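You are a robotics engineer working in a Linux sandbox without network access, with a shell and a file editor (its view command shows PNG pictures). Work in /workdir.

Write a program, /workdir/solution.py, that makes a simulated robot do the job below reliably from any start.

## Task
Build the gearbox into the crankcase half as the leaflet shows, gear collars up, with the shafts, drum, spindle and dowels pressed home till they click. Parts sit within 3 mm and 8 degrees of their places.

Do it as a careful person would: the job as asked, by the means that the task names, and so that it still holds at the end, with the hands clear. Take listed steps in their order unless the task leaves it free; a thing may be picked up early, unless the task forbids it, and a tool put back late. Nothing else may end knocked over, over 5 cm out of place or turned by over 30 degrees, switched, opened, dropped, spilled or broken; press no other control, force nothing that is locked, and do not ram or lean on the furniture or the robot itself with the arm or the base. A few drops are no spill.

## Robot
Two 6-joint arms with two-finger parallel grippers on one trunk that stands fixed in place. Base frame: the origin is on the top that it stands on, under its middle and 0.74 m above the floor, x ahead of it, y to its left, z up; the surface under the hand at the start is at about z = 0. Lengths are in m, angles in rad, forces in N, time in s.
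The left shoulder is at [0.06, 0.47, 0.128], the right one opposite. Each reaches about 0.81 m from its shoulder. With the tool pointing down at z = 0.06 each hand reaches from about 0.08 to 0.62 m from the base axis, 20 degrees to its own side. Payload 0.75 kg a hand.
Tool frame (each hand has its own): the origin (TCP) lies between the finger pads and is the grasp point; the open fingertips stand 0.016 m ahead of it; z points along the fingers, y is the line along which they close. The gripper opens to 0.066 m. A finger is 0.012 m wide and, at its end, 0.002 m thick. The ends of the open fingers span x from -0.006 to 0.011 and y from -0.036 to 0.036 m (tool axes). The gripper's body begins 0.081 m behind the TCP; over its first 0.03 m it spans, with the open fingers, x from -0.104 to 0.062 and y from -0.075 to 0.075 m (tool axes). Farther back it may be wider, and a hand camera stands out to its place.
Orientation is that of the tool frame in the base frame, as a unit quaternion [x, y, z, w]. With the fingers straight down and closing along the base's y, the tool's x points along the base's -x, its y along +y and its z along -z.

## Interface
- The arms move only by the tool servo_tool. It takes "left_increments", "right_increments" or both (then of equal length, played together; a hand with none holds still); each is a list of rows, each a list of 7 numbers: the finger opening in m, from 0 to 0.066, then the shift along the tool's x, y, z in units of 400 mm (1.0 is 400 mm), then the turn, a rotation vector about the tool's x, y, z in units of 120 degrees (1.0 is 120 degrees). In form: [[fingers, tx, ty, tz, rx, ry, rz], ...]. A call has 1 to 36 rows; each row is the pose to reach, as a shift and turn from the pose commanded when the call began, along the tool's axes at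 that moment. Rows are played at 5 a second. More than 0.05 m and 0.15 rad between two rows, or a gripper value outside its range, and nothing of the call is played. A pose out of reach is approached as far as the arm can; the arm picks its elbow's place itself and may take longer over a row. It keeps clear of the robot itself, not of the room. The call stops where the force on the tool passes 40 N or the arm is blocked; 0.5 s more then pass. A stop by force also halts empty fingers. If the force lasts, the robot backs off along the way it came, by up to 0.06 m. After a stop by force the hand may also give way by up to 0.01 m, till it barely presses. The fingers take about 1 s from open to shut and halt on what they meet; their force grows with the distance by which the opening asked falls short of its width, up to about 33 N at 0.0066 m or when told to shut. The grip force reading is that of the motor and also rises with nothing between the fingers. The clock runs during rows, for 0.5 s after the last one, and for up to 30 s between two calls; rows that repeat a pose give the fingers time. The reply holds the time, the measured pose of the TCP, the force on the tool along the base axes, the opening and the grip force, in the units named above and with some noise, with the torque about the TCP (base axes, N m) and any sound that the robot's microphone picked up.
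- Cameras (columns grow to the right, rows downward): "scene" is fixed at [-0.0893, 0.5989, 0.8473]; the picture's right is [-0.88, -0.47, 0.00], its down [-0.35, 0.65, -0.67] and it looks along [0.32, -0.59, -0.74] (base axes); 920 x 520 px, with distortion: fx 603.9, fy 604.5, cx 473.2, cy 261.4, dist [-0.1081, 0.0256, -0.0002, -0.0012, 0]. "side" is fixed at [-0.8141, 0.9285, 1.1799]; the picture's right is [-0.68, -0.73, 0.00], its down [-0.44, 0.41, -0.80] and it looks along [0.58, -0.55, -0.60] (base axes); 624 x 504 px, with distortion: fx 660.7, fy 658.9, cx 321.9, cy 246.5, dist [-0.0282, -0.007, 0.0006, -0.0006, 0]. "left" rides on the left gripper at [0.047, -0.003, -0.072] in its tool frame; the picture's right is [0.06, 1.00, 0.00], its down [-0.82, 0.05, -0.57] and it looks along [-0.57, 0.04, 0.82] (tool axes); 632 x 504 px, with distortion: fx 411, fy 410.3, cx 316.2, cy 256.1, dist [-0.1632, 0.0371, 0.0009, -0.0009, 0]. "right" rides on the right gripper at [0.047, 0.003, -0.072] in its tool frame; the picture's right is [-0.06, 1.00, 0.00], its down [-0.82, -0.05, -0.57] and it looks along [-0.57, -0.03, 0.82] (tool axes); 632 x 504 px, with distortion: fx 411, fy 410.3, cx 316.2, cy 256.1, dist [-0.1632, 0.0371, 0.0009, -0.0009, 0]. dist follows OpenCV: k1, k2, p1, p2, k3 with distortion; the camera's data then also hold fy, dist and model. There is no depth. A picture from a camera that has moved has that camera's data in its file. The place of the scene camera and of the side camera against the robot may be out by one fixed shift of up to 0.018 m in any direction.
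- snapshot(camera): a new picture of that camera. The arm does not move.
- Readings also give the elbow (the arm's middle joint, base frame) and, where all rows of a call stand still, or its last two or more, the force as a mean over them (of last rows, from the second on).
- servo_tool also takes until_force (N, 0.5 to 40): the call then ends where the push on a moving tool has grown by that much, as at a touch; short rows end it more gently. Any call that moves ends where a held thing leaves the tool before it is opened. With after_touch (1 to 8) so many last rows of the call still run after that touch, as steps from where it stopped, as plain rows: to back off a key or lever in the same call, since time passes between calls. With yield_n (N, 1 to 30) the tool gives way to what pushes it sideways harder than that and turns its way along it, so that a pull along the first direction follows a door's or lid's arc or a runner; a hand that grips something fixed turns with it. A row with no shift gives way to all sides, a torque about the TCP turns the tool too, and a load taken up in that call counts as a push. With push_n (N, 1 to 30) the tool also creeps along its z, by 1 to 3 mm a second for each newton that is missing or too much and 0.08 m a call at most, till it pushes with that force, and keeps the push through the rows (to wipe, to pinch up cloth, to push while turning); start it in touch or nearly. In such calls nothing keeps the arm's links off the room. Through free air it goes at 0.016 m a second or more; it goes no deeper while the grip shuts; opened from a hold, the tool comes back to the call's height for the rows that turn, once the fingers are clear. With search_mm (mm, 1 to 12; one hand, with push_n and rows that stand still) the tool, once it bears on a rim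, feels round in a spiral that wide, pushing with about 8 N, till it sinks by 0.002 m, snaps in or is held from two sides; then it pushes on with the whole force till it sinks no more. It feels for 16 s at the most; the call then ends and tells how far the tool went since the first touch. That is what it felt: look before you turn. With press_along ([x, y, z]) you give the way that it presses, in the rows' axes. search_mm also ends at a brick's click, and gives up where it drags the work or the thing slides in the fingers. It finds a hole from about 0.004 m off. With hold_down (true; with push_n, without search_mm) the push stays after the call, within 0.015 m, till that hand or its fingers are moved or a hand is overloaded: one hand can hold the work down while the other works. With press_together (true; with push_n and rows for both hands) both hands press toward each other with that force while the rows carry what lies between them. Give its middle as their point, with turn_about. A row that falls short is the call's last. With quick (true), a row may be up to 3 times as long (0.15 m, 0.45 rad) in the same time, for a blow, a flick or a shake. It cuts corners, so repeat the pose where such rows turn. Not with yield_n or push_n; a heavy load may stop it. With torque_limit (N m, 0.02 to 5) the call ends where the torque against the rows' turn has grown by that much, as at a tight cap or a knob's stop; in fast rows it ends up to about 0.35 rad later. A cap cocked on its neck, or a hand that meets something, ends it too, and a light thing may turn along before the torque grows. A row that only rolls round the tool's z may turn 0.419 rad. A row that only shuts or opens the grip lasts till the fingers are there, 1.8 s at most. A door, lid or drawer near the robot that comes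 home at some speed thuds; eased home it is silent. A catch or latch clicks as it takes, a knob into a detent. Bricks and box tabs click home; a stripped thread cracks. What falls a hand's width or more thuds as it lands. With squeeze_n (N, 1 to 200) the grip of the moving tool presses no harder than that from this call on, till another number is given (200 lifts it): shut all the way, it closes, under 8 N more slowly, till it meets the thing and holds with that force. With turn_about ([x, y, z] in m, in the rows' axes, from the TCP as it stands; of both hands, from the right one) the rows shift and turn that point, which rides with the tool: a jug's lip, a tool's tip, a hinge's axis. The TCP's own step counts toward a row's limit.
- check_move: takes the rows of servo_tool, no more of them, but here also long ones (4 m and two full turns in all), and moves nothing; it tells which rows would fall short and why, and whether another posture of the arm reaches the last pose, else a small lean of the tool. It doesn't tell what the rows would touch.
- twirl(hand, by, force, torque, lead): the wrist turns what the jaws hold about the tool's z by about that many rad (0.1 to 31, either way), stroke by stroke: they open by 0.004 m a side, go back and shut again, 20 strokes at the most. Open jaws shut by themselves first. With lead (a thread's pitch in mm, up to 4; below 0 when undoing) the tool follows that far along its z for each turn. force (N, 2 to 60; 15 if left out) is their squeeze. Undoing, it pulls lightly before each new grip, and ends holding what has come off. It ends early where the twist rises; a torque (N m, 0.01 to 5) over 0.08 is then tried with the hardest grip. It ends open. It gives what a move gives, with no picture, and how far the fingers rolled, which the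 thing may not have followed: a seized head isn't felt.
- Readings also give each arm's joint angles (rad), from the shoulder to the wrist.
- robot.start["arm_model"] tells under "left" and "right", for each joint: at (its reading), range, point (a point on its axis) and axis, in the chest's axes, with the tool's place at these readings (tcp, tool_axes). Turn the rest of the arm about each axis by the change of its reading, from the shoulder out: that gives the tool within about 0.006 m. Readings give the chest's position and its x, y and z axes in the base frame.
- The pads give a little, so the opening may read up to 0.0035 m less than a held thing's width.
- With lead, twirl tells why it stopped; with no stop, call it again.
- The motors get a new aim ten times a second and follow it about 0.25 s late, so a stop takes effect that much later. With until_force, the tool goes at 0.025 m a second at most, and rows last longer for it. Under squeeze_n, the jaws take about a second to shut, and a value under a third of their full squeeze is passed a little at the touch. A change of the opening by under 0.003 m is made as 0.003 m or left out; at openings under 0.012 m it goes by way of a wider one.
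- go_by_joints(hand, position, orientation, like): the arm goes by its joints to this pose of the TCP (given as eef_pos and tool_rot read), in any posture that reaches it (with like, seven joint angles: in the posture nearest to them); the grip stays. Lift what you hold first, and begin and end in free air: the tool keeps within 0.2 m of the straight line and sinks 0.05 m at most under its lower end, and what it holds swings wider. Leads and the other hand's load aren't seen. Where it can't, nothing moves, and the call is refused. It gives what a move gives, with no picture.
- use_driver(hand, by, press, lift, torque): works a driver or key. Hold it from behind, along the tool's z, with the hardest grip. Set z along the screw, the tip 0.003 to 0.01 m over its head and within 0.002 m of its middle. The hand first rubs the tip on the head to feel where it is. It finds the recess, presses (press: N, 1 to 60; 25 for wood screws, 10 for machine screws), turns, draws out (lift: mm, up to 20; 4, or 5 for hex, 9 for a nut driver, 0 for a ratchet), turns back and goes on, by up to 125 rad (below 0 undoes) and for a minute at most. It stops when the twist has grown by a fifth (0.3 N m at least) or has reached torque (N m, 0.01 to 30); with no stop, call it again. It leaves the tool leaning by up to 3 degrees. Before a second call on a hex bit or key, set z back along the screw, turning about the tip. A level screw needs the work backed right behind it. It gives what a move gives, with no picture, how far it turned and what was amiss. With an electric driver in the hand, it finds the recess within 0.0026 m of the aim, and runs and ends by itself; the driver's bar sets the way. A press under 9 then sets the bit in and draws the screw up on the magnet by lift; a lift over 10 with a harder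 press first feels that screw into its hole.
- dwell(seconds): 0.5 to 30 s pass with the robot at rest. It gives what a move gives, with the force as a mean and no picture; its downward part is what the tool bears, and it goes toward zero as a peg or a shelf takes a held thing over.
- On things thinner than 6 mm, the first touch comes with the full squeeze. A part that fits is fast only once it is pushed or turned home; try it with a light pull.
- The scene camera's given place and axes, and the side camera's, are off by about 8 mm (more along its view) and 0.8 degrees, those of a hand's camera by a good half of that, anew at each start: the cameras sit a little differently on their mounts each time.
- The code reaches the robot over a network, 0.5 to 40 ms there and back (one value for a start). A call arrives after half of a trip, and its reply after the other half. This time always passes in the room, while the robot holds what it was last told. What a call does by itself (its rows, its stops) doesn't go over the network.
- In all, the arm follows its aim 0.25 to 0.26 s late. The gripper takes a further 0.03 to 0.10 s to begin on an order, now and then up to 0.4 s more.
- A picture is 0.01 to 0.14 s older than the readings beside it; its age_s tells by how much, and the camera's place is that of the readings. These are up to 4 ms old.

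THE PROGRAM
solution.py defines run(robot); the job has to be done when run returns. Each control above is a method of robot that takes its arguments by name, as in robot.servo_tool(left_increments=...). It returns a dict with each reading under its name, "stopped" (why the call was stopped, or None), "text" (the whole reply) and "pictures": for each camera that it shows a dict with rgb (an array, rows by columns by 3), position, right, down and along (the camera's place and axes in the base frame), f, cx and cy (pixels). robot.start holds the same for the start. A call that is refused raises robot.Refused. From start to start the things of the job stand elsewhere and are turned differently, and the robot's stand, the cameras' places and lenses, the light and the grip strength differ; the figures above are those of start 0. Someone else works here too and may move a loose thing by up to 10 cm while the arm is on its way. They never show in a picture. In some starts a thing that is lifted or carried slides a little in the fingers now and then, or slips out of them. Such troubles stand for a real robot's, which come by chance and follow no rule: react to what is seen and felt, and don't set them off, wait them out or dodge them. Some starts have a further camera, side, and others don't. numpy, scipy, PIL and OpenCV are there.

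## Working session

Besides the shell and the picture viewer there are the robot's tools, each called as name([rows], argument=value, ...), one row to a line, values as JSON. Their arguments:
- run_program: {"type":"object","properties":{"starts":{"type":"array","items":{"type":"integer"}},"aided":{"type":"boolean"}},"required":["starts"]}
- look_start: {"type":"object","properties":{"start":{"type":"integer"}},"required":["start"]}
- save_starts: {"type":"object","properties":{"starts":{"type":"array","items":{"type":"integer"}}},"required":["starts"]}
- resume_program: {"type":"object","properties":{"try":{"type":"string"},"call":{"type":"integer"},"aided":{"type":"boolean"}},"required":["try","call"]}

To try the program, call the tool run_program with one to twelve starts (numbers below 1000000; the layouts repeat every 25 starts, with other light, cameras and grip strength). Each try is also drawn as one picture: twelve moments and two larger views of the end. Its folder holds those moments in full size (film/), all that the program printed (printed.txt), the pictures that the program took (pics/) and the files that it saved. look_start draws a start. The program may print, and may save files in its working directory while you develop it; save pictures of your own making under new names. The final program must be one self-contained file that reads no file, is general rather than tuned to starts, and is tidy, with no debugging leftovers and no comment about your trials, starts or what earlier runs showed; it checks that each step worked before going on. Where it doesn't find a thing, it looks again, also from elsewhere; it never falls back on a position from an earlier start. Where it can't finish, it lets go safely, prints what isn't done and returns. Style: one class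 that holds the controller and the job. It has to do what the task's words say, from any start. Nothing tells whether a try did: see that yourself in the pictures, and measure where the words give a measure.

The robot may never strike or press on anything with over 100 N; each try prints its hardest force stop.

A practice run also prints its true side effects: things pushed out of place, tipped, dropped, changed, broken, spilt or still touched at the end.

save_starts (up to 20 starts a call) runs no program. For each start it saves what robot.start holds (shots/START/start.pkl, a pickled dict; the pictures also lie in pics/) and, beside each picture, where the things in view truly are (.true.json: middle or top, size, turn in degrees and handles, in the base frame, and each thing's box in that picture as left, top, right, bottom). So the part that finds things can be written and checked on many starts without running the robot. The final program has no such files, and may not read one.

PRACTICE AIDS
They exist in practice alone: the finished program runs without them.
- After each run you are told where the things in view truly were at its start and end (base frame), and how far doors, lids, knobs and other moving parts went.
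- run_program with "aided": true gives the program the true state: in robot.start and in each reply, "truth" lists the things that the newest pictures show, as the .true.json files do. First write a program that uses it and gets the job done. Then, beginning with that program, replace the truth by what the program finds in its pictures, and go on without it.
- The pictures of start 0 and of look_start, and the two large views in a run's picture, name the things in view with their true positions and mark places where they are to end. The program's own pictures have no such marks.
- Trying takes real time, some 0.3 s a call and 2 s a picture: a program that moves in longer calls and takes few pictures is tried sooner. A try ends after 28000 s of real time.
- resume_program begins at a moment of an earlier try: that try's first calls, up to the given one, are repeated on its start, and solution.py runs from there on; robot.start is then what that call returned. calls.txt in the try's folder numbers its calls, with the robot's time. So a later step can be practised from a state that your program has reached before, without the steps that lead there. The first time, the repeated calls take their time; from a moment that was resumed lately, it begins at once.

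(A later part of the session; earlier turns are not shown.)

```bash
cd /workdir; sed -n 1,420p gearbox.py
```

```text
"""Builds the gearbox into the crankcase half, in the leaflet's order.

Lengths are in millimetres, angles in radians, and poses are 4 x 4 matrices in the base frame.
"""
from itertools import product
from types import SimpleNamespace as Record

import cv2
import numpy as np
from scipy.ndimage import map_coordinates
from scipy.optimize import least_squares, linear_sum_assignment

DEG = np.pi / 180
X, Y, Z = np.eye(3)


# ---------------------------------------------------------------- poses

def shift(x=0.0, y=0.0, z=0.0):
    pose = np.eye(4)
    pose[:3, 3] = x, y, z
    return pose


def turn(rotation_vector):
    pose = np.eye(4)
    pose[:3, :3] = cv2.Rodrigues(np.asarray(rotation_vector, float))[0]
    return pose


def motion(twist):
    """The pose for a shift and a rotation vector."""
    pose = turn(twist[3:])
    pose[:3, 3] = twist[:3]
    return pose


def twist_of(pose):
    rotation = pose[:3, :3]
    axis = np.array([rotation[2, 1] - rotation[1, 2], rotation[0, 2] - rotation[2, 0],
                     rotation[1, 0] - rotation[0, 1]]) / 2
    sine, cosine = np.linalg.norm(axis), (np.trace(rotation) - 1) / 2
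    if cosine < -0.99:
        return np.r_[pose[:3, 3], cv2.Rodrigues(rotation)[0].ravel()]
    return np.r_[pose[:3, 3], axis * (np.arctan2(sine, cosine) / max(sine, 1e-12))]


def inverse(pose):
    result = np.eye(4)
    result[:3, :3] = pose[:3, :3].T
    result[:3, 3] = -pose[:3, 3] @ pose[:3, :3]
    return result


def carry(pose, points):
    return np.asarray(points, float) @ pose[:3, :3].T + pose[:3, 3]


def unit(vectors):
    return vectors / np.maximum(np.linalg.norm(vectors, axis=-1, keepdims=True), 1e-12)


def pointing_down(heading=0.0, lean=0.0):
    """The tool's attitude; with a lean above zero the fingertips lead along the heading."""
    return turn(Z * heading) @ turn(Y * (np.pi - lean))


# ---------------------------------------------------------------- the arms

SIDE = {"left": -1, "right": 1}
OTHER = {"left": "right", "right": "left"}
SHOULDER = {"left": np.array([60.0, 470.0, 127.9]), "right": np.array([60.0, -470.0, 127.9])}
UPPER_ARM, FOREARM, WRIST_TO_TCP = np.array([59.5, 0.0, 300.0]), 300.0, 199.7
JOINT_RANGE = np.array([[-3.05, -1.81, 0.30, -3.05, 0.20, -3.05], [1.34, 1.22, 3.10, 3.05, 2.19, 3.05]])
JOINT_PLAY = np.array([4.5, 2.0, 3.0, 2.0, 1.5, 3.0]) * 1e-3
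JOINT_PLAY_BY_LOAD = np.array([0.0, 1.05, 0.0, 0.0, 0.0, 0.0]) * 1e-3
JOINT_SAG = np.array([0.0, 2.4, 2.6, 6.0, 2.0, 0.0]) * 1e-3
JOINT_STIFFNESS = np.array([70.0, 200.0, 220.0, 45.0, 75.0, 24.0])
CAMERA_MOUNT = {"left": motion(np.r_[47.0, -3.4, -71.3, np.array([-28.04, -26.46, 83.54]) * DEG]),
                "right": motion(np.r_[46.9, 2.5, -71.7, np.array([-26.82, -28.52, 90.14]) * DEG])}


def arm_chain(hand, joints):
    """The tool's pose, and a point on each joint's axis with that axis."""
    axes = np.array([Z * SIDE[hand], Y, Y, Z * SIDE[hand], Y, Z * SIDE[hand]])
    links = (SHOULDER[hand], np.zeros(3), UPPER_ARM, Z * FOREARM, np.zeros(3), np.zeros(3))
    pose, points, directions = np.eye(4), [], []
    for link, axis, angle in zip(links, axes, joints):
        pose = pose @ motion(np.r_[link, axis * angle])
        points.append(pose[:3, 3])
        directions.append(pose[:3, :3] @ axis)
    return pose @ shift(z=WRIST_TO_TCP), np.array(points), np.array(directions)


def arm_joints(hand, pose):
    """The elbow-up joint angles for a tool pose; a pose out of reach gives a stretched elbow."""
    wrist = pose[:3, 3] - WRIST_TO_TCP * pose[:3, 2] - SHOULDER[hand]
    upper, crook = np.linalg.norm(UPPER_ARM), np.arctan2(UPPER_ARM[0], UPPER_ARM[2])
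    bearing = np.arctan2(wrist[1], wrist[0])
    bend = np.arccos(np.clip((wrist @ wrist - upper ** 2 - FOREARM ** 2) / (2 * upper * FOREARM), -1, 1))
    pitch = (np.arctan2(np.hypot(wrist[0], wrist[1]), wrist[2])
             - np.arctan2(FOREARM * np.sin(bend), upper + FOREARM * np.cos(bend)))
    rest = (turn(Z * bearing) @ turn(Y * (pitch + bend))).T @ pose
    side = SIDE[hand]
    return np.array([bearing * side, pitch - crook, bend + crook, np.arctan2(rest[1, 2], rest[0, 2]) * side,
                     np.arccos(np.clip(rest[2, 2], -1, 1)), np.arctan2(rest[2, 1], -rest[2, 0]) * side])


def within_reach(hand, pose):
    """The pose, drawn toward the shoulder at its own height if it lies too far out."""
    wrist = pose[:3, 3] - WRIST_TO_TCP * pose[:3, 2] - SHOULDER[hand]
    spread = np.hypot(wrist[0], wrist[1])
    excess = max(0.0, 1 - np.sqrt(max(598 ** 2 - wrist[2] ** 2, 1.0)) / spread)
    return shift(*(-excess * wrist[:2])) @ pose


def joint_margin(joints):
    """How far the joints are from their limits, and the upper arm from leaning out over the stand's side."""
    return min((joints - JOINT_RANGE[0]).min(), (JOINT_RANGE[1] - joints).min(),
               0.19 + np.sin(joints[1]) * np.sin(joints[0]))


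def sag_and_play(hand, joints):
    """How far the arm's weight turns each joint, and how far a motor must lead its joint to overcome friction."""
    tool, points, axes = arm_chain(hand, joints)
    torque = np.zeros(6)
    for mass, centre, carried_by in ((0.8, 0.3 * points[1] + 0.7 * points[2], 2),
                                     (0.9, 0.5 * (points[2] + points[3]), 3),
                                     (0.9, carry(tool, [-10, 0, -125]), 6)):
        lever = centre - points[:carried_by]
        torque[:carried_by] += 9.81e-3 * mass * (lever[:, 0] * axes[:carried_by, 1] - lever[:, 1] * axes[:carried_by, 0])
    return JOINT_SAG * torque, JOINT_PLAY + JOINT_PLAY_BY_LOAD * abs(torque)


# ---------------------------------------------------------------- shapes

def disc(radius, bottom, top, x=0.0, y=0.0):
    """A solid is an upright prism: centre, yaw, half length, half width, corner radius, bottom, top."""
    return x, y, 0.0, 0.0, 0.0, radius, bottom, top


def block(start, end, width, bottom, top):
    (x, y), (dx, dy) = np.add(start, end) / 2, np.subtract(end, start)
    return x, y, np.arctan2(dy, dx), np.hypot(dx, dy) / 2, width / 2, 0.0, bottom, top


def wall(corners, width, bottom, top):
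    return [block(start, end, width, bottom, top) for start, end in zip(corners, corners[1:])]


def distances(solids, points):
    """The signed distance from each point to the nearest of the solids."""
    x, y, yaw, length, width, radius, bottom, top = np.asarray(solids, np.float32).T
    points = np.asarray(points, np.float32)
    dx, dy = points[..., :1] - x, points[..., 1:2] - y
    along = abs(dx * np.cos(yaw) + dy * np.sin(yaw)) - length
    across = abs(dy * np.cos(yaw) - dx * np.sin(yaw)) - width
    flat = np.hypot(np.maximum(along, 0), np.maximum(across, 0)) + np.minimum(np.maximum(along, across), 0) - radius
    tall = np.maximum(points[..., 2:] - top, bottom - points[..., 2:])
    return (np.hypot(np.maximum(flat, 0), np.maximum(tall, 0)) + np.minimum(np.maximum(flat, tall), 0)).min(-1)


def outline(solid, spacing):
    """Points round a solid's footprint, and their outward normals."""
    x, y, yaw, length, width, radius = solid[:6]
    if radius:
        angles = np.linspace(0, 2 * np.pi, int(2 * np.pi * radius / spacing) + 4, endpoint=False)
        normals = np.c_[np.cos(angles), np.sin(angles), 0 * angles]
        return [x, y, 0] + radius * normals, normals
    corners = np.array([[1, 1, 0], [-1, 1, 0], [-1, -1, 0], [1, -1, 0]]) * [length, width, 0]
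    sides = [np.linspace(a, b, int(np.linalg.norm(b - a) / spacing) + 1, endpoint=False)
             for a, b in zip(corners, np.roll(corners, -1, 0))]
    normals = np.concatenate([np.tile(normal, (len(side), 1)) for side, normal in zip(sides, (Y, -X, -Y, X))])
    return carry(shift(x, y) @ turn(Z * yaw), np.concatenate(sides)), carry(turn(Z * yaw), normals)


def skin(solids, spacing):
    """Points on the sides of the solids."""
    return np.concatenate([outline(solid, spacing)[0] + Z * height for solid in solids
                           for height in np.linspace(solid[6], solid[7], int((solid[7] - solid[6]) / spacing) + 2)])


def finger_slice(z):
    """The finger's extent along the tool's x and, from its pad outward, along y."""
    sections = np.array([[-72, -30, 24, 8, 30], [-50, -33, 29, 7, 27], [-20, -20, 18, 3.5, 18],
                         [0, -11, 13, 1, 10], [16, -4.5, 9.5, 0, 2.5]])
    return [np.interp(z, sections[:, 0], column) for column in sections[:, 1:].T]


def finger_skin():
    slices = []
    for z in (16, 13, 10, 6, 2, -2, -7, -12, -18, -25, -32, -40, -48, -56, -64, -72):
        back, front, inner, outer = finger_slice(z)
        middle = (inner + outer) / 2
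        slices.append(outline(block((back, middle), (front, middle), outer - inner, z, z), 4.5 - z / 16)[0] + Z * z)
    return np.concatenate(slices)


FINGER = finger_skin()
FINGER_FACE = np.array([[x, 0, z] for z in np.arange(-24, 16.1, 1.0) for x in np.linspace(*finger_slice(z)[:2], 12)])
HAND_BODY = np.concatenate([
    skin([block((-38, 0), (30, 0), 158, -108, -71), block((20, 0), (64, 0), 26, -125, -68),
          block((-122, 0), (-45, 0), 58, -150, -87), block((-18, 0), (10, 0), 130, -72, -71),
          block((-100, 0), (-65, 0), 20, -88, -87)], 13),
    skin([block((-52, 0), (32, 0), 76, -235, -110)], 24)])


def hand_skin(opening):
    finger = FINGER + Y * opening / 2
    return np.concatenate([finger, finger * [1, -1, 1], HAND_BODY])


def pinch_pose(x, y, low, high, attitude):
    """The tool pose whose pads reach down to `low` and, up to `high`, are centred on the place."""
    face = carry(attitude, FINGER_FACE)
    lowest = face[:, 2].min()
    centre = face[face[:, 2] <= lowest + high - low].mean(0)
    return shift(x - centre[0], y - centre[1], low - lowest) @ attitude


# ---------------------------------------------------------------- the parts

UNSEEN, BENCH, RED, STEEL, BROWN, YELLOW = range(6)


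def model(kind, colour, solids, profiles=(), body=None):
    """A part as it stands when built in, with its origin on its axis at its foot.

    `solids` are what it bumps with. In a picture it shows its `profiles` and the upright edges of its `body`.
    """
    points = skin(solids, 6)
    corners = [np.concatenate([outline(solid, 3)[0] + Z * height for height in solid[6:]]) for solid in solids]
    return Record(kind=kind, colour=colour, solids=np.array(solids), skin=points, corners=corners,
                  body=np.array(body or solids), profiles=profiles, middle=((points.min(0) + points.max(0)) / 2).round(),
                  height=max(solid[7] for solid in solids), radius=max(solid[5] for solid in solids))


def rings(*circles, centre=(0, 0)):
    """Profiles for radii and heights. A profile is a closed line of corners, anticlockwise, with its bottom and top."""
    angles = np.linspace(0, 2 * np.pi, 41)
    return [(centre + radius * np.c_[np.cos(angles), np.sin(angles)], height, height) for radius, height in circles]


def rectangle(length, width, bottom, top):
    return np.array([(1, 1), (-1, 1), (-1, -1), (1, -1), (1, 1)]) * [length / 2, width / 2], bottom, top


def gear(diameter, height):
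    radius, collar = diameter / 2, disc(12, 10, height)
    grooves = [(radius - inset, 10) for inset in (3.0, 4.2) if radius > 17]
    return model("gear", STEEL, [disc(radius, 0, 10), collar],
                 rings((7.6, height), (12, height), (12, 10), (radius + 1.8, 10), *grooves), [collar])


def shaft(colour, solids, circles):
    return model("shaft", colour, [disc(6, 0, 11.5), *solids], rings((5.9, 0), *circles))


PRONG = [(47, 14.7), (39, 14.7), (30.5, 11), (25.5, 3)]
FORK_SIDE = np.array([(28.7, 3), (31.5, 9), (38, 12.7), (47.8, 12.8), (47.8, 16.8), (40.5, 17.2), (36, 16.3),
                      (29, 12.2), (24.5, 6), (6, 6)])
FORK_PROFILE = np.r_[FORK_SIDE[::-1] * [1, -1], FORK_SIDE], 0, 4
PINION_TEETH = [(radius, (18 * tooth + flank) * DEG) for tooth in range(21)
                for radius, flank in ((13.3, -5.8), (16.4, -2.5), (16.4, 2.5), (13.3, 5.8))][:81]
PINION_PROFILE = np.array([(radius * np.cos(angle), radius * np.sin(angle)) for radius, angle in PINION_TEETH]), 10, 10
SHAFT_TIP = [disc(6.7, 78, 85), disc(5.6, 86.5, 89)]
MODELS = {
    "mainshaft": shaft(STEEL, [disc(10.1, 11.5, 27.5), disc(7.3, 27.5, 78), *SHAFT_TIP],
                       [(10.1, 21.5), (10.1, 27.5), (6.7, 78), (5, 89)]),
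    "countershaft": shaft(STEEL, [disc(7.3, 11.5, 78), *SHAFT_TIP], [(7.2, 11.5), (6.7, 78), (5, 89)]),
    "kick spindle": shaft(BROWN, [disc(12.2, 11.5, 15), disc(7.5, 15, 102.5), disc(5.5, 102.5, 104.5)],
                          [(12.2, 11.5), (12, 15), (7.5, 15), (7.5, 102.5), (5.5, 104.5)]),
    "largest countershaft gear": gear(58, 16),
    "large countershaft gear": gear(52, 16),
    "small countershaft gear": gear(46, 16),
    "smallest countershaft gear": gear(37, 13),
    "small mainshaft gear": gear(26, 16),
    "medium mainshaft gear": gear(32, 16),
    "large mainshaft gear": gear(42, 13),
    "kick pinion": model("gear", BROWN, [disc(14.5, 0, 10)], [*rings((7.6, 10)), PINION_PROFILE], [disc(12.6, 0, 10)]),
    "shift fork": model("fork", YELLOW, [disc(8, 0, 16), block((5, 0), (27, 0), 11.5, 0, 4), *wall(PRONG, 4.3, 0, 4),
                                           *wall(np.multiply(PRONG, [1, -1]), 4.3, 0, 4)],
                        [*rings((5.3, 16), (8, 16), (8, 0)), FORK_PROFILE], [disc(8, 0, 16)]),
    "thrust washer": model("washer", STEEL, [disc(13, 0, 2)], rings((7.7, 2), (13, 2), (13, 0))),
    "shift drum": model("drum", STEEL, [disc(6, 0, 12), disc(15, 12, 68), disc(6, 68, 80)],
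                        rings((5.7, 0), (6, 12), (15, 12), (15, 68), (6, 68), (5.7, 80))),
    "oil strainer": model("strainer", STEEL, [block((-18, 0), (18, 0), 5, 0, 34)], [rectangle(36, 5, 0, 34)]),
    "case dowel": model("dowel", STEEL, [disc(5, 0, 24)], rings((3.4, 0), (4, 0), (5, 1), (5, 23), (4, 24), (3.4, 24)),
                        [disc(5, 1, 23)])}

MAIN, COUNTER, RAIL, SPINDLE, DRUM = (0, 0), (0, -40), (35.7, -20), (-23.7, -77.8), (63, -20)
DOWELS = (-50, 72), (52, -94)


def stage(name, place, seat, entry, drops=(0,), yaw=0.0):
    """A part's place in the case, the heights of its foot when seated and when entering, and where it may be let go."""
    return Record(name=name, place=place, seat=seat, entry=entry, drops=drops, yaw=yaw * DEG)


STAGES = (
    stage("mainshaft", MAIN, 28.5, 40, (0, 3)), stage("countershaft", COUNTER, 28.5, 40, (0, 3)),
    stage("largest countershaft gear", COUNTER, 40, 117.5, (0, 8, 16)),
    stage("small mainshaft gear", MAIN, 56, 117.5, (0, 8)), stage("large countershaft gear", COUNTER, 56, 117.5, (0, 8)),
    stage("shift fork", RAIL, 66, 106.5, yaw=-150.7),
    stage("medium mainshaft gear", MAIN, 72, 117.5, (0, 8)), stage("small countershaft gear", COUNTER, 72, 117.5, (0, 8)),
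    stage("shift fork", RAIL, 82, 106.5, yaw=150.7),
    stage("large mainshaft gear", MAIN, 88, 117.5, (0, 6)), stage("smallest countershaft gear", COUNTER, 88, 117.5, (0, 6)),
    stage("thrust washer", MAIN, 101, 117.5, (1, 4)), stage("thrust washer", COUNTER, 101, 117.5, (1, 4)),
    stage("kick spindle", SPINDLE, 28.5, 40, (0, 3)), stage("shift drum", DRUM, 28.5, 40, (0, 3)),
    stage("kick pinion", SPINDLE, 45, 133, (0, 8, 16, 26)), stage("oil strainer", (-43, 22), 27, 44, (0, 5), 90),
    stage("case dowel", DOWELS[0], 45, 55, (0, 2, 4)), stage("case dowel", DOWELS[1], 45, 55, (0, 2, 4)))
PRESSED = ("shaft", "drum", "dowel")
LEAST_DEPTH = {"shaft": 5, "drum": 5, "dowel": 3, "gear": 9, "washer": 7, "fork": 20, "strainer": 5}

RIM = [(-59, -75), (-60, 0), (-56, 50), (-47, 85), (-30, 106), (0, 114), (30, 108), (48, 90), (55, 60), (63, 30),
       (82, 5), (87, -20), (81, -55), (62, -86), (35, -100), (-10, -111), (-40, -104), (-54, -92), (-59, -75)]
CASE = [block((-80, -2.5), (110, -2.5), 265, 0, 8), block((-55, -5), (50, -5), 190, 0, 22), *wall(RIM, 9, 0, 54),
        disc(19.5, 0, 40, *MAIN), disc(19.5, 0, 40, *COUNTER), disc(33.5, 0, 39, 6, 72), disc(12, 0, 40, *SPINDLE),
        disc(12, 0, 40, *DRUM), *(disc(10, 0, 55, *place) for place in DOWELS), disc(7, 0, 66, *RAIL), disc(5, 0, 106.5, *RAIL),
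        block((-43.2, 0), (-43.2, 8), 13, 0, 44), block((-43.2, 36), (-43.2, 44), 13, 0, 44),
        *(disc(7, 0, 54, *lug) for lug in ((-62, 33), (-62, -77), (-12, -113), (75, -58), (87, 2), (55, 72), (42, 101), (-14, 114))),
        *(disc(8, 0, 15, x, y) for x in (-68, 98) for y in (-123, 118))]
ROBOT = [disc(54, 0, 65), disc(42, 0, 130), disc(28, 0, 260, -20),
         *(disc(radius, 0, top, *SHOULDER[hand][:2]) for hand in SIDE for radius, top in ((108, 16), (72, 90), (64, 200)))]
RACKS = (
    Record(length=213, width=46, ribs=[],
           slots=(("mainshaft", shift(-80.5, 0, 6)), ("countershaft", shift(-30.5, 0, 6)), ("kick spindle", shift(79.5, 0, 6)))),
    Record(length=136, width=90, ribs=[block((-29, 11), (-29, 43), 7, 0, 24), block((27, 11), (27, 43), 7, 0, 24),
                                       block((14, -21), (60, -21), 18, 0, 24)],
           slots=(("thrust washer", shift(-29, 27, 24)), ("thrust washer", shift(27, 27, 24)), ("oil strainer", shift(37, -21, 16)))))
RACK_TOP = 16.0


# ---------------------------------------------------------------- pictures

def project(view, points):
    local = carry(inverse(view.camera), points)
    depth = np.maximum(local[..., 2], 1.0)
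    x, y = np.clip(local[..., 0] / depth, -1.4, 1.4), np.clip(local[..., 1] / depth, -1.4, 1.4)
    k1, k2, p1, p2 = view.distortion[:4]
    r2 = x * x + y * y
    gain = 1 + k1 * r2 + k2 * r2 * r2
    bent = np.stack([x * gain + 2 * p1 * x * y + p2 * (r2 + 2 * x * x),
                     y * gain + p1 * (r2 + 2 * y * y) + 2 * p2 * x * y], -1)
    return bent * view.focal + view.centre


def sight_lines(view, pixels):
    matrix = np.array([[view.focal[0], 0, view.centre[0]], [0, view.focal[1], view.centre[1]], [0, 0, 1]])
    flat = cv2.undistortPointsIter(np.asarray(pixels, float).reshape(-1, 1, 2), matrix, view.distortion,
                                   None, None, (cv2.TERM_CRITERIA_COUNT, 12, 0)).reshape(-1, 2)
    return np.c_[flat, np.ones(len(flat))] @ view.camera[:3, :3].T


def onto_level(view, pixels, height):
    lines, eye = sight_lines(view, pixels), view.camera[:3, 3]
    return eye + lines * ((height - eye[2]) / np.minimum(lines[:, 2], -1e-3))[:, None]


def sample(image, pixels):
    return map_coordinates(image, [pixels[..., 1], pixels[..., 0]], order=1, mode="nearest")


def colour_channels(rgb):
    red, green, blue = cv2.split(cv2.GaussianBlur(rgb.astype(np.float32), (0, 0), 0.7))
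    return {"light": np.log((red + green + blue) / 3 + 8), "red": 2 * (red - green) / (red + green + 16),
            "blue": 2 * (blue - red) / (blue + red + 16)}


def finger_mask(view):
    mask = np.zeros(view.rgb.shape[:2], np.uint8)
    camera = Record(**{**vars(view), "camera": inverse(view.tool) @ view.camera})
    for side in (1, -1):
        finger = (FINGER[FINGER[:, 2] > -58] + Y * (view.width / 2 - 0.3)) * [1, side, 1]
        cv2.fillConvexPoly(mask, cv2.convexHull(project(camera, finger).astype(np.int32)), 1)
    return cv2.dilate(mask, np.ones((5, 5), np.uint8)) > 0


def edge_field(view):
    """Edge strength and direction at each pixel, as a complex number of twice the normal's angle."""
    if not hasattr(view, "edges"):
        field = 0
        for name, gain in (("light", 1.0), ("red", 1.3), ("blue", 1.6)):
            smooth = cv2.GaussianBlur(view.channels[name], (0, 0), 0.5 if name == "light" else 0.9)
            field = field + (gain / 8 * (cv2.Sobel(smooth, -1, 1, 0) + 1j * cv2.Sobel(smooth, -1, 0, 1))) ** 2
        view.hidden = finger_mask(view)
        view.edges = np.where(view.hidden, 0, field).astype(np.complex64)
    return view.edges


def visible_edges(view, shape, pose, spacing):
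    """Points on the part's edges that the camera can see, in the part's frame, with their picture normals."""
    eye, points, tangents = carry(inverse(pose), view.camera[:3, 3]), [], []
    for solid in shape.body:
        x, y, _, _, _, radius, bottom, top = solid
        if radius:
            tangent = np.arccos(min(1.0, radius / np.hypot(eye[0] - x, eye[1] - y)))
            angles = np.arctan2(eye[1] - y, eye[0] - x) + np.array([-tangent, tangent])
            posts = np.c_[x + radius * np.cos(angles), y + radius * np.sin(angles), [0, 0]]
        else:
            posts = outline(solid, np.inf)[0]
        heights = np.arange(bottom + spacing, top - spacing / 2, spacing)[:, None] if top - bottom > 2.5 else np.zeros((0, 1))
        points += [post + heights * Z for post in posts]
        tangents += [np.tile(Z, (len(posts) * len(heights), 1))]
    for corners, bottom, top in shape.profiles:
        lengths = np.r_[0, np.cumsum(np.linalg.norm(np.diff(corners, axis=0), axis=1))]
        marks = np.linspace(0.2, lengths[-1] - 0.2, int(lengths[-1] / spacing) + 8)
        rim, before, after = (np.c_[np.interp(at, lengths, corners[:, 0]), np.interp(at, lengths, corners[:, 1]), 0 * at]
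                              for at in (marks, marks - 0.2, marks + 0.2))
        directions = unit(after - before)
        facing = (((eye - rim) * np.cross(directions, Z)).sum(1) > 0) & (bottom < top)
        points += [rim + Z * top, rim[facing] + Z * bottom]
        tangents += [directions, directions[facing]]
    points, tangents = np.concatenate(points), np.concatenate(tangents)
    rays = points[:, None] + unit(eye - points)[:, None] * np.geomspace(1.2, 90, 16)[:, None]
    clear = (distances(shape.body, rays) > -0.12).all(1)
    points, tangents = points[clear], tangents[clear]
    pixels = project(view, carry(pose, points))
    along = unit(project(view, carry(pose, points + 0.1 * tangents)) - pixels)
    edge_field(view)
```

```bash
cd /workdir; sed -n 420,840p gearbox.py
```

```text
    edge_field(view)
    shown = (pixels > 4).all(1) & (pixels < np.array(view.rgb.shape[1::-1]) - 5).all(1)
    shown[shown] = ~view.hidden[tuple(pixels[shown].round().astype(int).T[::-1])]
    return points[shown], np.c_[along[:, 1], -along[:, 0]][shown]


def edge_match(view, pixels, normals):
    """How well the picture has an edge with these normals at these pixels, from -1 to 1, and its strength."""
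    field = sample(edge_field(view), pixels)
    strength = (field * (normals[..., 0] - 1j * normals[..., 1]) ** 2).real
    return strength / (abs(field) + 0.025 ** 2), np.sqrt(np.maximum(strength, 0))


def fit_part(views, shape, pose, freedom):
    """Fits a part's edges to pictures, from a pose that may be off by a few of `freedom`'s twists.

    The twists are in the part's frame. Gives the pose and the share of its edges that were found.
    """
    spacing = max(0.7, min(np.linalg.norm(view.camera[:3, 3] - pose[:3, 3]) for view in views) / 130)

    def linearised(weights):
        moved = pose @ motion(weights @ freedom)
        for view in views:
            points, normals = visible_edges(view, shape, moved, spacing)
            pixels = project(view, carry(moved, points))
            slopes = np.stack([project(view, carry(pose @ motion(weights @ freedom + 0.05 * twist), points)) - pixels
                               for twist in freedom], -1) / 0.05
            yield view, pixels, normals, slopes

    def refine(weights, reaches):
        for reach in reaches:
            rows, misses, trust = [], [], []
            for view, pixels, normals, slopes in linearised(weights):
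                steps = np.arange(-reach - 0.5, reach + 0.6, 0.5)
                match, strength = edge_match(view, pixels[:, None] + steps[:, None] * normals[:, None], normals[:, None])
                middle = strength[:, 1:-1]
                peaks = (middle >= strength[:, :-2]) & (middle > strength[:, 2:]) & (match[:, 1:-1] > 0.3)
                merit = peaks * np.sqrt(middle) * match[:, 1:-1] / (1 + (steps[1:-1] / reach) ** 2)
                best, each = merit.argmax(1) + 1, np.arange(len(pixels))
                before, peak, after = (strength[each, best + k] for k in (-1, 0, 1))
                misses.append(steps[best] + 0.25 * (before - after) / np.minimum(before - 2 * peak + after, -1e-9))
                trust.append(np.where(merit.max(1) > 0, match[each, best], 0))
                rows.append(np.einsum("nak,na->nk", slopes, normals))
            rows, misses, trust = map(np.concatenate, (rows, misses, trust))
            misses, step = np.where(trust > 0, misses, 0), np.zeros(len(freedom))
            for _ in range(4):
                weight = 0.3 * trust / (1 + ((misses - rows @ step) / (0.4 + reach / 5)) ** 2)
                step = np.linalg.solve(rows.T * weight @ rows + np.eye(len(freedom)), rows.T * weight @ misses - weights)
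            weights = weights + step
        found = (trust * np.exp(-(misses - rows @ step) ** 2 / 2)).sum() / max(len(trust), 40)
        return found - 0.002 * weights @ weights, weights, found

    trials = np.random.default_rng(0).normal(size=(2500, len(freedom)))
    scores = -0.004 * (trials ** 2).sum(1)
    for view, pixels, normals, slopes in linearised(np.zeros(len(freedom))):
        some = slice(None, None, len(pixels) // 120 + 1)
        field = edge_field(view) / (abs(edge_field(view)) + 0.025 ** 2)
        field = cv2.GaussianBlur(field.real, (0, 0), 1.5) + 1j * cv2.GaussianBlur(field.imag, (0, 0), 1.5)
        spots = (pixels[some] + np.einsum("nak,tk->tna", slopes[some], trials)).round().astype(int)
        values = field[spots[..., 1].clip(0, field.shape[0] - 1), spots[..., 0].clip(0, field.shape[1] - 1)]
        scores += (values @ (normals[some, 0] - 1j * normals[some, 1]) ** 2).real / max(values.shape[1], 30) / len(views)
    starts = [np.zeros(len(freedom)), *trials[np.argsort(-scores)[:3]]]
    _, weights, _ = max((refine(start, (4, 3, 2)) for start in starts), key=lambda result: result[0])
    _, weights, found = refine(weights, (2, 2))
    return pose @ motion(weights @ freedom), found


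def freedoms(pose, frame, shifts, turns):
    """Twists of a part at `pose`, along and about the axes of another frame, of the sizes given."""
    local = inverse(pose) @ frame
    axes, origin = local[:3, :3].T, local[:3, 3]
    twists = [np.r_[axis * size, 0, 0, 0] for axis, size in zip(axes, shifts)]
    twists += [np.r_[np.cross(origin, axis), axis] * size * DEG for axis, size in zip(axes, turns)]
    return np.array([twist for twist in twists if twist.any()])


# ---------------------------------------------------------------- finding things

CELL = 2.0
GRID = np.stack(np.meshgrid(np.arange(-80, 820, CELL), np.arange(-620, 620, CELL), [0.0], indexing="ij"), -1)[:, :, 0]
WORK_AREA = (abs(GRID[..., 0] - 370) < 370) & (abs(GRID[..., 1]) < 540)
SURVEY = ((520, 0), (330, 160), (130, 110), (150, 320), (350, 350), (480, 190), (600, 340),
          (130, -90), (320, -190), (160, -290), (350, -390), (480, -210), (600, -350))


def tints(view):
    """The colour of each pixel, judged against the grey of the fingers."""
    if not hasattr(view, "tints"):
        edge_field(view)
        blue, red = (view.channels[name] - np.median(view.channels[name][view.hidden]) for name in ("blue", "red"))
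        glare = view.channels["light"] > np.log(222)
        bench = ((blue > 0.16) & ~view.hidden & ~glare).astype(np.float32)
        level = (cv2.blur(blue * bench, (121, 121)) + 0.02 * 0.28) / (cv2.blur(bench, (121, 121)) + 0.02)
        view.tints = np.select([view.hidden, glare, blue > level - 0.13, red > 0.66, blue > -0.3, red > -0.34 * blue],
                               [UNSEEN, STEEL, BENCH, RED, STEEL, BROWN], YELLOW).astype(np.uint8)
    return view.tints


def tints_at(view, points):
    pixels = project(view, points).astype(np.float32)
    return cv2.remap(tints(view), pixels[..., 0], pixels[..., 1], cv2.INTER_NEAREST)


def chart(views, heights):
    """For each cell of the grid at these heights, the share of each colour in what the views show of it."""
    points, votes = GRID + Z * np.asarray(heights)[..., None], np.zeros((6, *GRID.shape[:2]), np.float32)
    for view in views:
        lines = view.camera[:3, 3] - points
        steepness = lines[..., 2] / np.linalg.norm(lines, axis=-1)
        votes += (tints_at(view, points) == np.arange(6)[:, None, None]) * (steepness > 0.45) * steepness ** 4
    return votes / np.maximum(votes[BENCH:].sum(0), 1e-9)


def patches(mask, width):
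    """The cells of each connected patch that is at least so wide, as points."""
    size = int(width / CELL)
    kernel = cv2.getStructuringElement(cv2.MORPH_ELLIPSE, (size, size))
    count, labels = cv2.connectedComponents(cv2.morphologyEx(mask.astype(np.uint8), cv2.MORPH_OPEN, kernel))
    return [GRID[labels == label] for label in range(1, count)]


def widened(mask, margin):
    size = 2 * int(margin / CELL) + 1
    return cv2.dilate(np.uint8(mask), cv2.getStructuringElement(cv2.MORPH_ELLIPSE, (size, size))) > 0


def cells_near(point, radius):
    return np.hypot(GRID[..., 0] - point[0], GRID[..., 1] - point[1]) < radius


def footprint(things):
    """The cells that these things cover low down."""
    mask = np.zeros(GRID.shape[:2], np.uint8)
    for thing in things:
        for solid in thing.solids:
            rim = outline(solid, 8)[0]
            points = carry(thing.pose, np.r_[rim + Z * solid[6], rim + Z * min(solid[7], solid[6] + 110)])
            cv2.fillConvexPoly(mask, cv2.convexHull(((points - GRID[0, 0])[:, 1::-1] / CELL).round().astype(np.int32)), 1)
    return mask > 0


def bounding_box(points):
    """The middle of the smallest rectangle round the points, the angle of its long side, and its sides."""
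    centre, sides, angle = cv2.minAreaRect(points[:, :2].astype(np.float32))
    return np.r_[centre, 0], (angle + 90 * (sides[0] < sides[1])) * DEG, max(sides) + CELL, min(sides) + CELL


def best_views(views, centre, radius, count=2):
    """The views that show a place most fully, most closely and against the barest ground."""
    around = (np.asarray(centre) + outline(disc(radius, 0, 0), radius / 6)[0])[None]

    def merit(view):
        colours, line = tints_at(view, around), view.camera[:3, 3] - centre
        clear = np.mean((colours == BENCH) | (colours == RED))
        return np.mean(colours != UNSEEN) ** 5 * (0.2 + clear) * line[2] ** 3 / (line @ line) ** 2

    ranked = sorted(((merit(view), index) for index, view in enumerate(views)), reverse=True)[:count]
    return [views[index] for value, index in ranked if value >= 0.5 * ranked[0][0]]


def match_silhouette(view, shape, pose, reach):
    """Slides a part over the bench to where its silhouette fits a picture best; gives the fit, to 1, and the pose."""
    scale = view.focal[0] / np.linalg.norm(view.camera[:3, 3] - pose[:3, 3])
    band, reach = int(3 * scale) + 1, int(reach * scale) + 1
    hulls = [project(view, carry(pose, points)) for points in shape.corners]
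    corner = np.floor(np.concatenate(hulls).min(0)).astype(int) - band
    size = np.minimum(np.ceil(np.concatenate(hulls).max(0)).astype(int) + band - corner, 700)
    inside = np.zeros(size[::-1], np.uint8)
    for hull in hulls:
        cv2.fillConvexPoly(inside, cv2.convexHull((hull - corner).round().astype(np.int32)), 1)
    kernel = cv2.getStructuringElement(cv2.MORPH_ELLIPSE, (2 * band + 1, 2 * band + 1))
    core, outside = cv2.erode(inside, kernel), cv2.dilate(inside, kernel) - inside
    lining = inside - core + 0.25 * core
    colours = cv2.warpAffine(tints(view), np.c_[np.eye(2), reach - corner], tuple(size + 2 * reach), flags=cv2.INTER_NEAREST)
    own = cv2.morphologyEx(np.uint8(colours == shape.colour), cv2.MORPH_CLOSE, kernel) > 0
    bare = ((colours == BENCH) | (colours == RED)) & ~own
    scores = (cv2.matchTemplate((own + 0.4 * (colours > RED) * ~own).astype(np.float32), np.float32(lining / lining.sum()), cv2.TM_CCORR)
              + cv2.matchTemplate((bare + 0.5 * ~bare * ~own).astype(np.float32), np.float32(outside / outside.sum()), cv2.TM_CCORR) - 1)
    _, score, _, spot = cv2.minMaxLoc(scores)
    centre = carry(pose, shape.middle)
    moved = onto_level(view, project(view, centre) + spot - reach, centre[2])[0]
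    return score, shift(*(moved - centre)) @ pose


def teeth_fit(views, shape, pose):
    """How toothed a gear's face looks at this model's radius, against the radius where it looks most so."""
    radii, angles, ripple = np.arange(10, 33, 0.25), np.linspace(0, 2 * np.pi, 360), 0
    points = carry(pose, radii[:, None, None] * np.c_[np.cos(angles), np.sin(angles), 0 * angles] + Z * 10)
    for view in views:
        light = sample(view.channels["light"], project(view, points))
        ripple = ripple + np.median(abs(light[:, 3:] - light[:, :-3]), axis=1)
    ripple = np.convolve(ripple, np.ones(9), "same")
    return np.interp(shape.radius + 0.2, radii, ripple) / ripple.max()


def end_for_end(shape, pose):
    return pose @ shift(z=shape.height) @ turn(X * np.pi)


def drum_by_grooves(views, pose):
    """The drum's pose, turned end for end if its grooves say so: the foot's half has two wide plain bands."""
    heights, evidence = np.arange(15, 65.1, 0.5), 0.0
    plain = 1.0 * ((heights < 19.5) | (abs(heights - 35.5) < 3))
    for view in views:
        eye = carry(inverse(pose), view.camera[:3, 3])
        angles = np.arctan2(eye[1], eye[0]) + np.linspace(-0.9, 0.9, 25)
        points = 15 * np.c_[np.cos(angles), np.sin(angles), 0 * angles][:, None] + heights[:, None] * Z
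        evidence += sample(view.channels["light"], project(view, carry(pose, points))).mean(0) @ (plain - plain[::-1])
    return pose if evidence > 0 else end_for_end(MODELS["shift drum"], pose)


def levelled(shape, pose):
    """A part set flat on the bench with its middle over the origin, turned as little as may be from its pose."""
    axis, upright = pose[:3, 2], abs(pose[2, 2]) > 0.7
    normal = np.cross(axis, Z * np.sign(axis[2]) if upright else unit(axis * [1, 1, 0]))
    rest = turn(unit(normal) * np.arcsin(np.linalg.norm(normal))) @ shift(*-pose[:3, 3]) @ pose
    centre = carry(rest, shape.middle)
    return shift(-centre[0], -centre[1], -carry(rest, np.concatenate(shape.corners))[:, 2].min()) @ rest


def resting_poses(shape):
    """The ways in which a part can lie on the bench with its middle over the origin."""
    spins = [turn(Z * angle) for angle in np.arange(0, 180 if shape.kind in ("dowel", "drum") else 360, 15) * DEG]
    if shape.kind in ("gear", "washer", "fork"):
        return [spin @ shift(-shape.middle[0]) for spin in spins[:None if shape.kind == "fork" else 1]]
    side = shift(z=shape.radius or 2.5) @ turn(Y * 90 * DEG) @ turn(Z * 90 * DEG) @ shift(z=-shape.height / 2)
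    return [spin @ side for spin in spins]


# ---------------------------------------------------------------- the case

CASE_CIRCLES = (
    (0, 0, 40, 12.85, "red", -1), (0, 0, 40, 9.2, "red", 1), (0, -40, 40, 12.85, "red", -1), (0, -40, 40, 9.2, "red", 1),
    (6, 72, 38.3, 21.4, "red", -1), (6, 72, 38.3, 15.5, "red", 1), (0, 0, 40, 19.2, "light", -1),
    (0, -40, 40, 19.2, "light", -1), (6, 72, 38.3, 33.3, "light", -1), (-23.7, -77.9, 40, 12.1, "light", -1),
    (63, -20, 40, 12.1, "light", -1), (-50, 72, 55, 9.8, "light", -1), (52, -94, 55, 9.8, "light", -1))
CASE_RINGS = [*(ring for x, y, z, radius, _, _ in CASE_CIRCLES for ring in rings((radius, z), centre=(x, y))),
              *(ring for place in (MAIN, COUNTER, SPINDLE, DRUM) for ring in rings((6.2, 39.8), centre=place)),
              *(ring for place in DOWELS for ring in rings((4.8, 54.6), centre=place)), *rings((5, 106.4), centre=RAIL)]
PLATE = np.array([[-80.0, -135.0], [110.0, -135.0], [110.0, 130.0], [-80.0, 130.0]])
PLATE_TOP = 8.0


def case_edges(eye):
    """Edge samples of the case for an eye in its frame: points, outward normals, channels, signs."""
    angles = np.linspace(0, 2 * np.pi, 48, endpoint=False)
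    spokes = np.c_[np.cos(angles), np.sin(angles), 0 * angles]
    groups = [(np.array([x, y, z]) + radius * spokes, spokes, channel, sign)
              for x, y, z, radius, channel, sign in CASE_CIRCLES]
    for start, end in zip(PLATE, np.roll(PLATE, -1, 0)):
        outward = unit(np.array([end[1] - start[1], start[0] - end[0], 0]))
        height = 0.0 if (eye[:2] - start) @ outward[:2] > 0 else PLATE_TOP
        groups.append((np.linspace([*start, height], [*end, height], 32)[1:-1], np.tile(outward, (30, 1)), "red", -1))
    return (np.concatenate([group[0] for group in groups]), np.concatenate([group[1] for group in groups]),
            np.concatenate([[group[2]] * len(group[0]) for group in groups]),
            np.concatenate([[group[3]] * len(group[0]) for group in groups]))


def find_seals(view):
    """A rough pose of the case from the red seals of its two small bearings, or None."""
    contours, nesting = cv2.findContours((view.channels["red"] > 0.45).astype(np.uint8),
                                         cv2.RETR_CCOMP, cv2.CHAIN_APPROX_NONE)
    seals = []
    for hole, links in zip(contours, nesting[0] if contours else ()):
        if links[3] < 0 or len(hole) < 24 or not 0.25 < cv2.contourArea(hole) / cv2.contourArea(contours[links[3]]) < 0.75:
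            continue
        rim = onto_level(view, contours[links[3]][:, 0], 40)[:, :2]
        centre = np.linalg.lstsq(np.c_[2 * rim, np.ones(len(rim))], (rim ** 2).sum(1), rcond=None)[0][:2]
        radii = np.linalg.norm(rim - centre, axis=1)
        if 9 < radii.mean() < 17 and radii.std() < 0.1 * radii.mean() and centre[0] < 520:
            seals.append(centre)
    if len(seals) != 2:
        return None
    counter, main = sorted(seals, key=lambda centre: centre[1])
    step = main - counter
    if not 30 < np.linalg.norm(step) < 50:
        return None
    eye = view.camera[:3, 3]
    origin = eye + (np.r_[main, 40] - eye) * 40 / np.linalg.norm(step)
    return shift(*origin) @ turn(Z * np.arctan2(-step[0], step[1])) @ shift(z=-40)


def fit_case(view, pose):
    """Fits the case's edges from a rough pose; gives the pose and its covariance, or None."""
    for reach, count in ((4, 192), (8, 288), (8, None), (6, None), (4, None), (3, None), (2, None), (2, None)):
        points, normals, channels, signs = (item[:count] for item in case_edges(carry(inverse(pose), view.camera[:3, 3])))
        pixels = project(view, carry(pose, points))
        along = unit(project(view, carry(pose, points + 0.1 * np.cross(Z, normals))) - pixels)
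        across = np.c_[along[:, 1], -along[:, 0]]
        across *= np.sign(((project(view, carry(pose, points + 0.1 * normals)) - pixels) * across).sum(1))[:, None]
        steps = np.arange(-reach - 1, reach + 1.1, 0.5)
        lines = pixels[:, None] + steps[:, None] * across[:, None]
        profile = np.where((channels == "red")[:, None], sample(view.channels["red"], lines) / 2,
                           sample(view.channels["light"], lines))
        slope = (profile[:, 2:] - profile[:, :-2]) * signs[:, None]
        best = np.clip(slope.argmax(1), 1, slope.shape[1] - 2)
        before, peak, after = (slope[np.arange(len(best)), best + k] for k in (-1, 0, 1))
        offset = steps[1:-1][best] + 0.25 * (before - after) / np.minimum(before - 2 * peak + after, -1e-9)
        good = ((peak > 0.04) & (peak >= before) & (peak >= after) & (pixels > 3).all(1)
                & (pixels < np.array(view.rgb.shape[1::-1]) - 4).all(1))
        found = (pixels + offset[:, None] * across)[good]

        def misfit(twist):
            moved = project(view, carry(pose @ motion(twist * [1, 1, 1, .01, .01, .01]), points[good]))
            return np.r_[((moved - found) * across[good]).sum(1), 0.05 * twist]

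        fit = least_squares(misfit, np.zeros(6), loss="cauchy", f_scale=max(0.3, reach / 6), max_nfev=12)
        pose = pose @ motion(fit.x * [1, 1, 1, .01, .01, .01])
    close = abs(fit.fun) < 0.5
    if close.sum() < 300 or np.median(abs(fit.fun)) > 0.42:
        return None
    jacobian = fit.jac[close] / [1, 1, 1, .01, .01, .01]
    return pose, np.linalg.inv(jacobian.T @ jacobian)


def likeliest_offset(misses, sight):
    """Where an opening most likely lies from its estimate, after touches that missed it.

    The estimate is least sure along the camera's line of sight.
    """
    steps = np.arange(-4, 4.1, 0.25)
    offsets = np.stack(np.meshgrid(steps, steps, [0.0], indexing="ij"), -1)[:, :, 0]
    spread = 0.7 ** 2 * np.eye(2) + 1.2 ** 2 * np.outer(sight[:2], sight[:2])
    belief = (1 + (offsets[..., :2] @ np.linalg.inv(spread) * offsets[..., :2]).sum(-1) / 5) ** -3.5
    for miss in misses:
        belief *= 1 - 0.8 * np.exp(-((offsets - miss)[..., :2] ** 2).sum(-1) / (2 * 0.65 ** 2))
    belief = cv2.GaussianBlur(belief, (0, 0), 2)
    return offsets[np.unravel_index(belief.argmax(), belief.shape)]


class GearboxBuilder:
    """The controller of both arms, and the job."""

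    def __init__(self, robot):
        self.robot = robot
        self.reading = dict(robot.start)
        self.offsets = {hand: np.zeros(6) for hand in SIDE}
        self.mount = {hand: CAMERA_MOUNT[hand].copy() for hand in SIDE}
        self.seatings = {hand: [] for hand in SIDE}
        self.lead = {hand: np.zeros(6) for hand in SIDE}
        self.opening = {hand: min(66.0, self.width(hand)) for hand in SIDE}
        self.case = None
        self.sightings = []
        self.fixtures = [Record(pose=np.eye(4), solids=ROBOT)]
        self.parts = [Record(name=stage.name, model=MODELS[stage.name], solids=MODELS[stage.name].solids,
                             pose=None, find=None, built=False, ends_known=False) for stage in STAGES]
        self.racks, self.finds, self.held = {}, [], None
        self.filled = self.unchecked = np.zeros(GRID.shape[:2], bool)
        self.clutter, self.last_seen = [], np.array([300.0, 0.0, 0.0])

    # ------------------------------------------------------------ readings

    def width(self, hand):
        return 1000 * self.reading[hand + "_width"]

    def joints(self, hand):
        """The motors' angles, sharpened by the finer reading of the tool's position."""
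        joints = np.delete(np.array(self.reading[hand + "_joint angles"], float), 2)
        tool, points, axes = arm_chain(hand, joints)
        jacobian = np.cross(axes, tool[:3, 3] - points).T
        miss = 1000 * np.array(self.reading[hand + "_eef_pos"]) - tool[:3, 3]
        return joints + jacobian.T @ np.linalg.solve(jacobian @ jacobian.T + 1e3 * np.eye(3), miss)

    def true_tool(self, hand, joints, offsets=None):
        offsets = self.offsets[hand] if offsets is None else offsets
        return arm_chain(hand, joints + offsets)[0]

    def tool(self, hand):
        return self.true_tool(hand, self.joints(hand))

    def joints_for(self, hand, pose):
        return arm_joints(hand, pose) - self.offsets[hand]

    def look(self, hand):
        """A picture from a hand's camera. Its given place tells the joints' angles, once its given mount is known."""
        picture, given = self.robot.snapshot(camera=hand)["pictures"][hand], np.eye(4)
        u, _, vt = np.linalg.svd(np.c_[picture["right"], picture["down"], picture["along"]])
        given[:3, :3], given[:3, 3] = u @ vt, 1000 * np.asarray(picture["position"])
        self.seatings[hand].append(twist_of(inverse(arm_chain(hand, self.joints(hand))[0] @ CAMERA_MOUNT[hand]) @ given))
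        joints = arm_joints(hand, given @ inverse(CAMERA_MOUNT[hand] @ motion(np.median(self.seatings[hand], axis=0))))
        tool = self.true_tool(hand, joints)
        return Record(hand=hand, joints=joints, tool=tool, camera=tool @ self.mount[hand], rgb=picture["rgb"],
                      width=self.width(hand), channels=colour_channels(picture["rgb"]),
                      focal=np.array([picture["f"], picture["fy"]]), distortion=np.asarray(picture["dist"], float),
                      centre=np.array([picture["cx"], picture["cy"]]) - 0.5)

    # ------------------------------------------------------------ moving

    def command(self, hand):
        """The joint angles that the motors aim at."""
        joints = self.joints(hand)
        return joints - sag_and_play(hand, joints)[0] + self.lead[hand]

    def send(self, hand, poses, way, hold=1, touching=False):
        """Sends poses for the motors to aim at; `way` is the direction in which each joint is to end its move."""
        start, aims = self.joints(hand), [arm_chain(hand, self.command(hand))[0]]
        for pose in poses:
            step = twist_of(inverse(aims[-1]) @ pose)
            count = int(max(np.linalg.norm(step[:3]) / 46, np.linalg.norm(step[3:]) / 0.14)) + 1
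            aims += [aims[-1] @ motion(share * step) for share in np.arange(1, count + 1) / count]
        for first in range(0, len(aims) - 1, 33):
            twists = [twist_of(inverse(aims[first]) @ aim) for aim in aims[first + 1:first + 34]]
            rows = [[self.opening[hand] / 1000, *(twist[:3] / 400).tolist(), *(twist[3:] / (120 * DEG)).tolist()] for twist in twists]
            self.reading = self.robot.servo_tool(**{hand + "_increments": rows + rows[-1:] * hold})
            if self.reading["stopped"]:
                break
        end = self.joints(hand)
        sag, play = sag_and_play(hand, end)
        lead = (arm_joints(hand, aims[-1]) - end + sag + np.pi) % (2 * np.pi) - np.pi
        if self.reading["stopped"]:
            lead = np.zeros(6)
        elif not touching:
            lead = np.where((abs(end - start) > 2e-3) & (way != 0), way * play, np.clip(lead, -play, play))
        self.lead[hand] = lead
        if self.held and self.width(self.held.hand) < max(self.held.width - 5.5, 1.5):
            raise InterruptedError(f"the {self.held.name} has slipped")
        return self.reading["stopped"]

    def play(self, hand, path, push=0.0, **options):
        """Sends a joint path, leading each joint by its sag, its friction and the push asked for."""
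        last, way, poses = self.joints(hand), np.zeros(6), []
```

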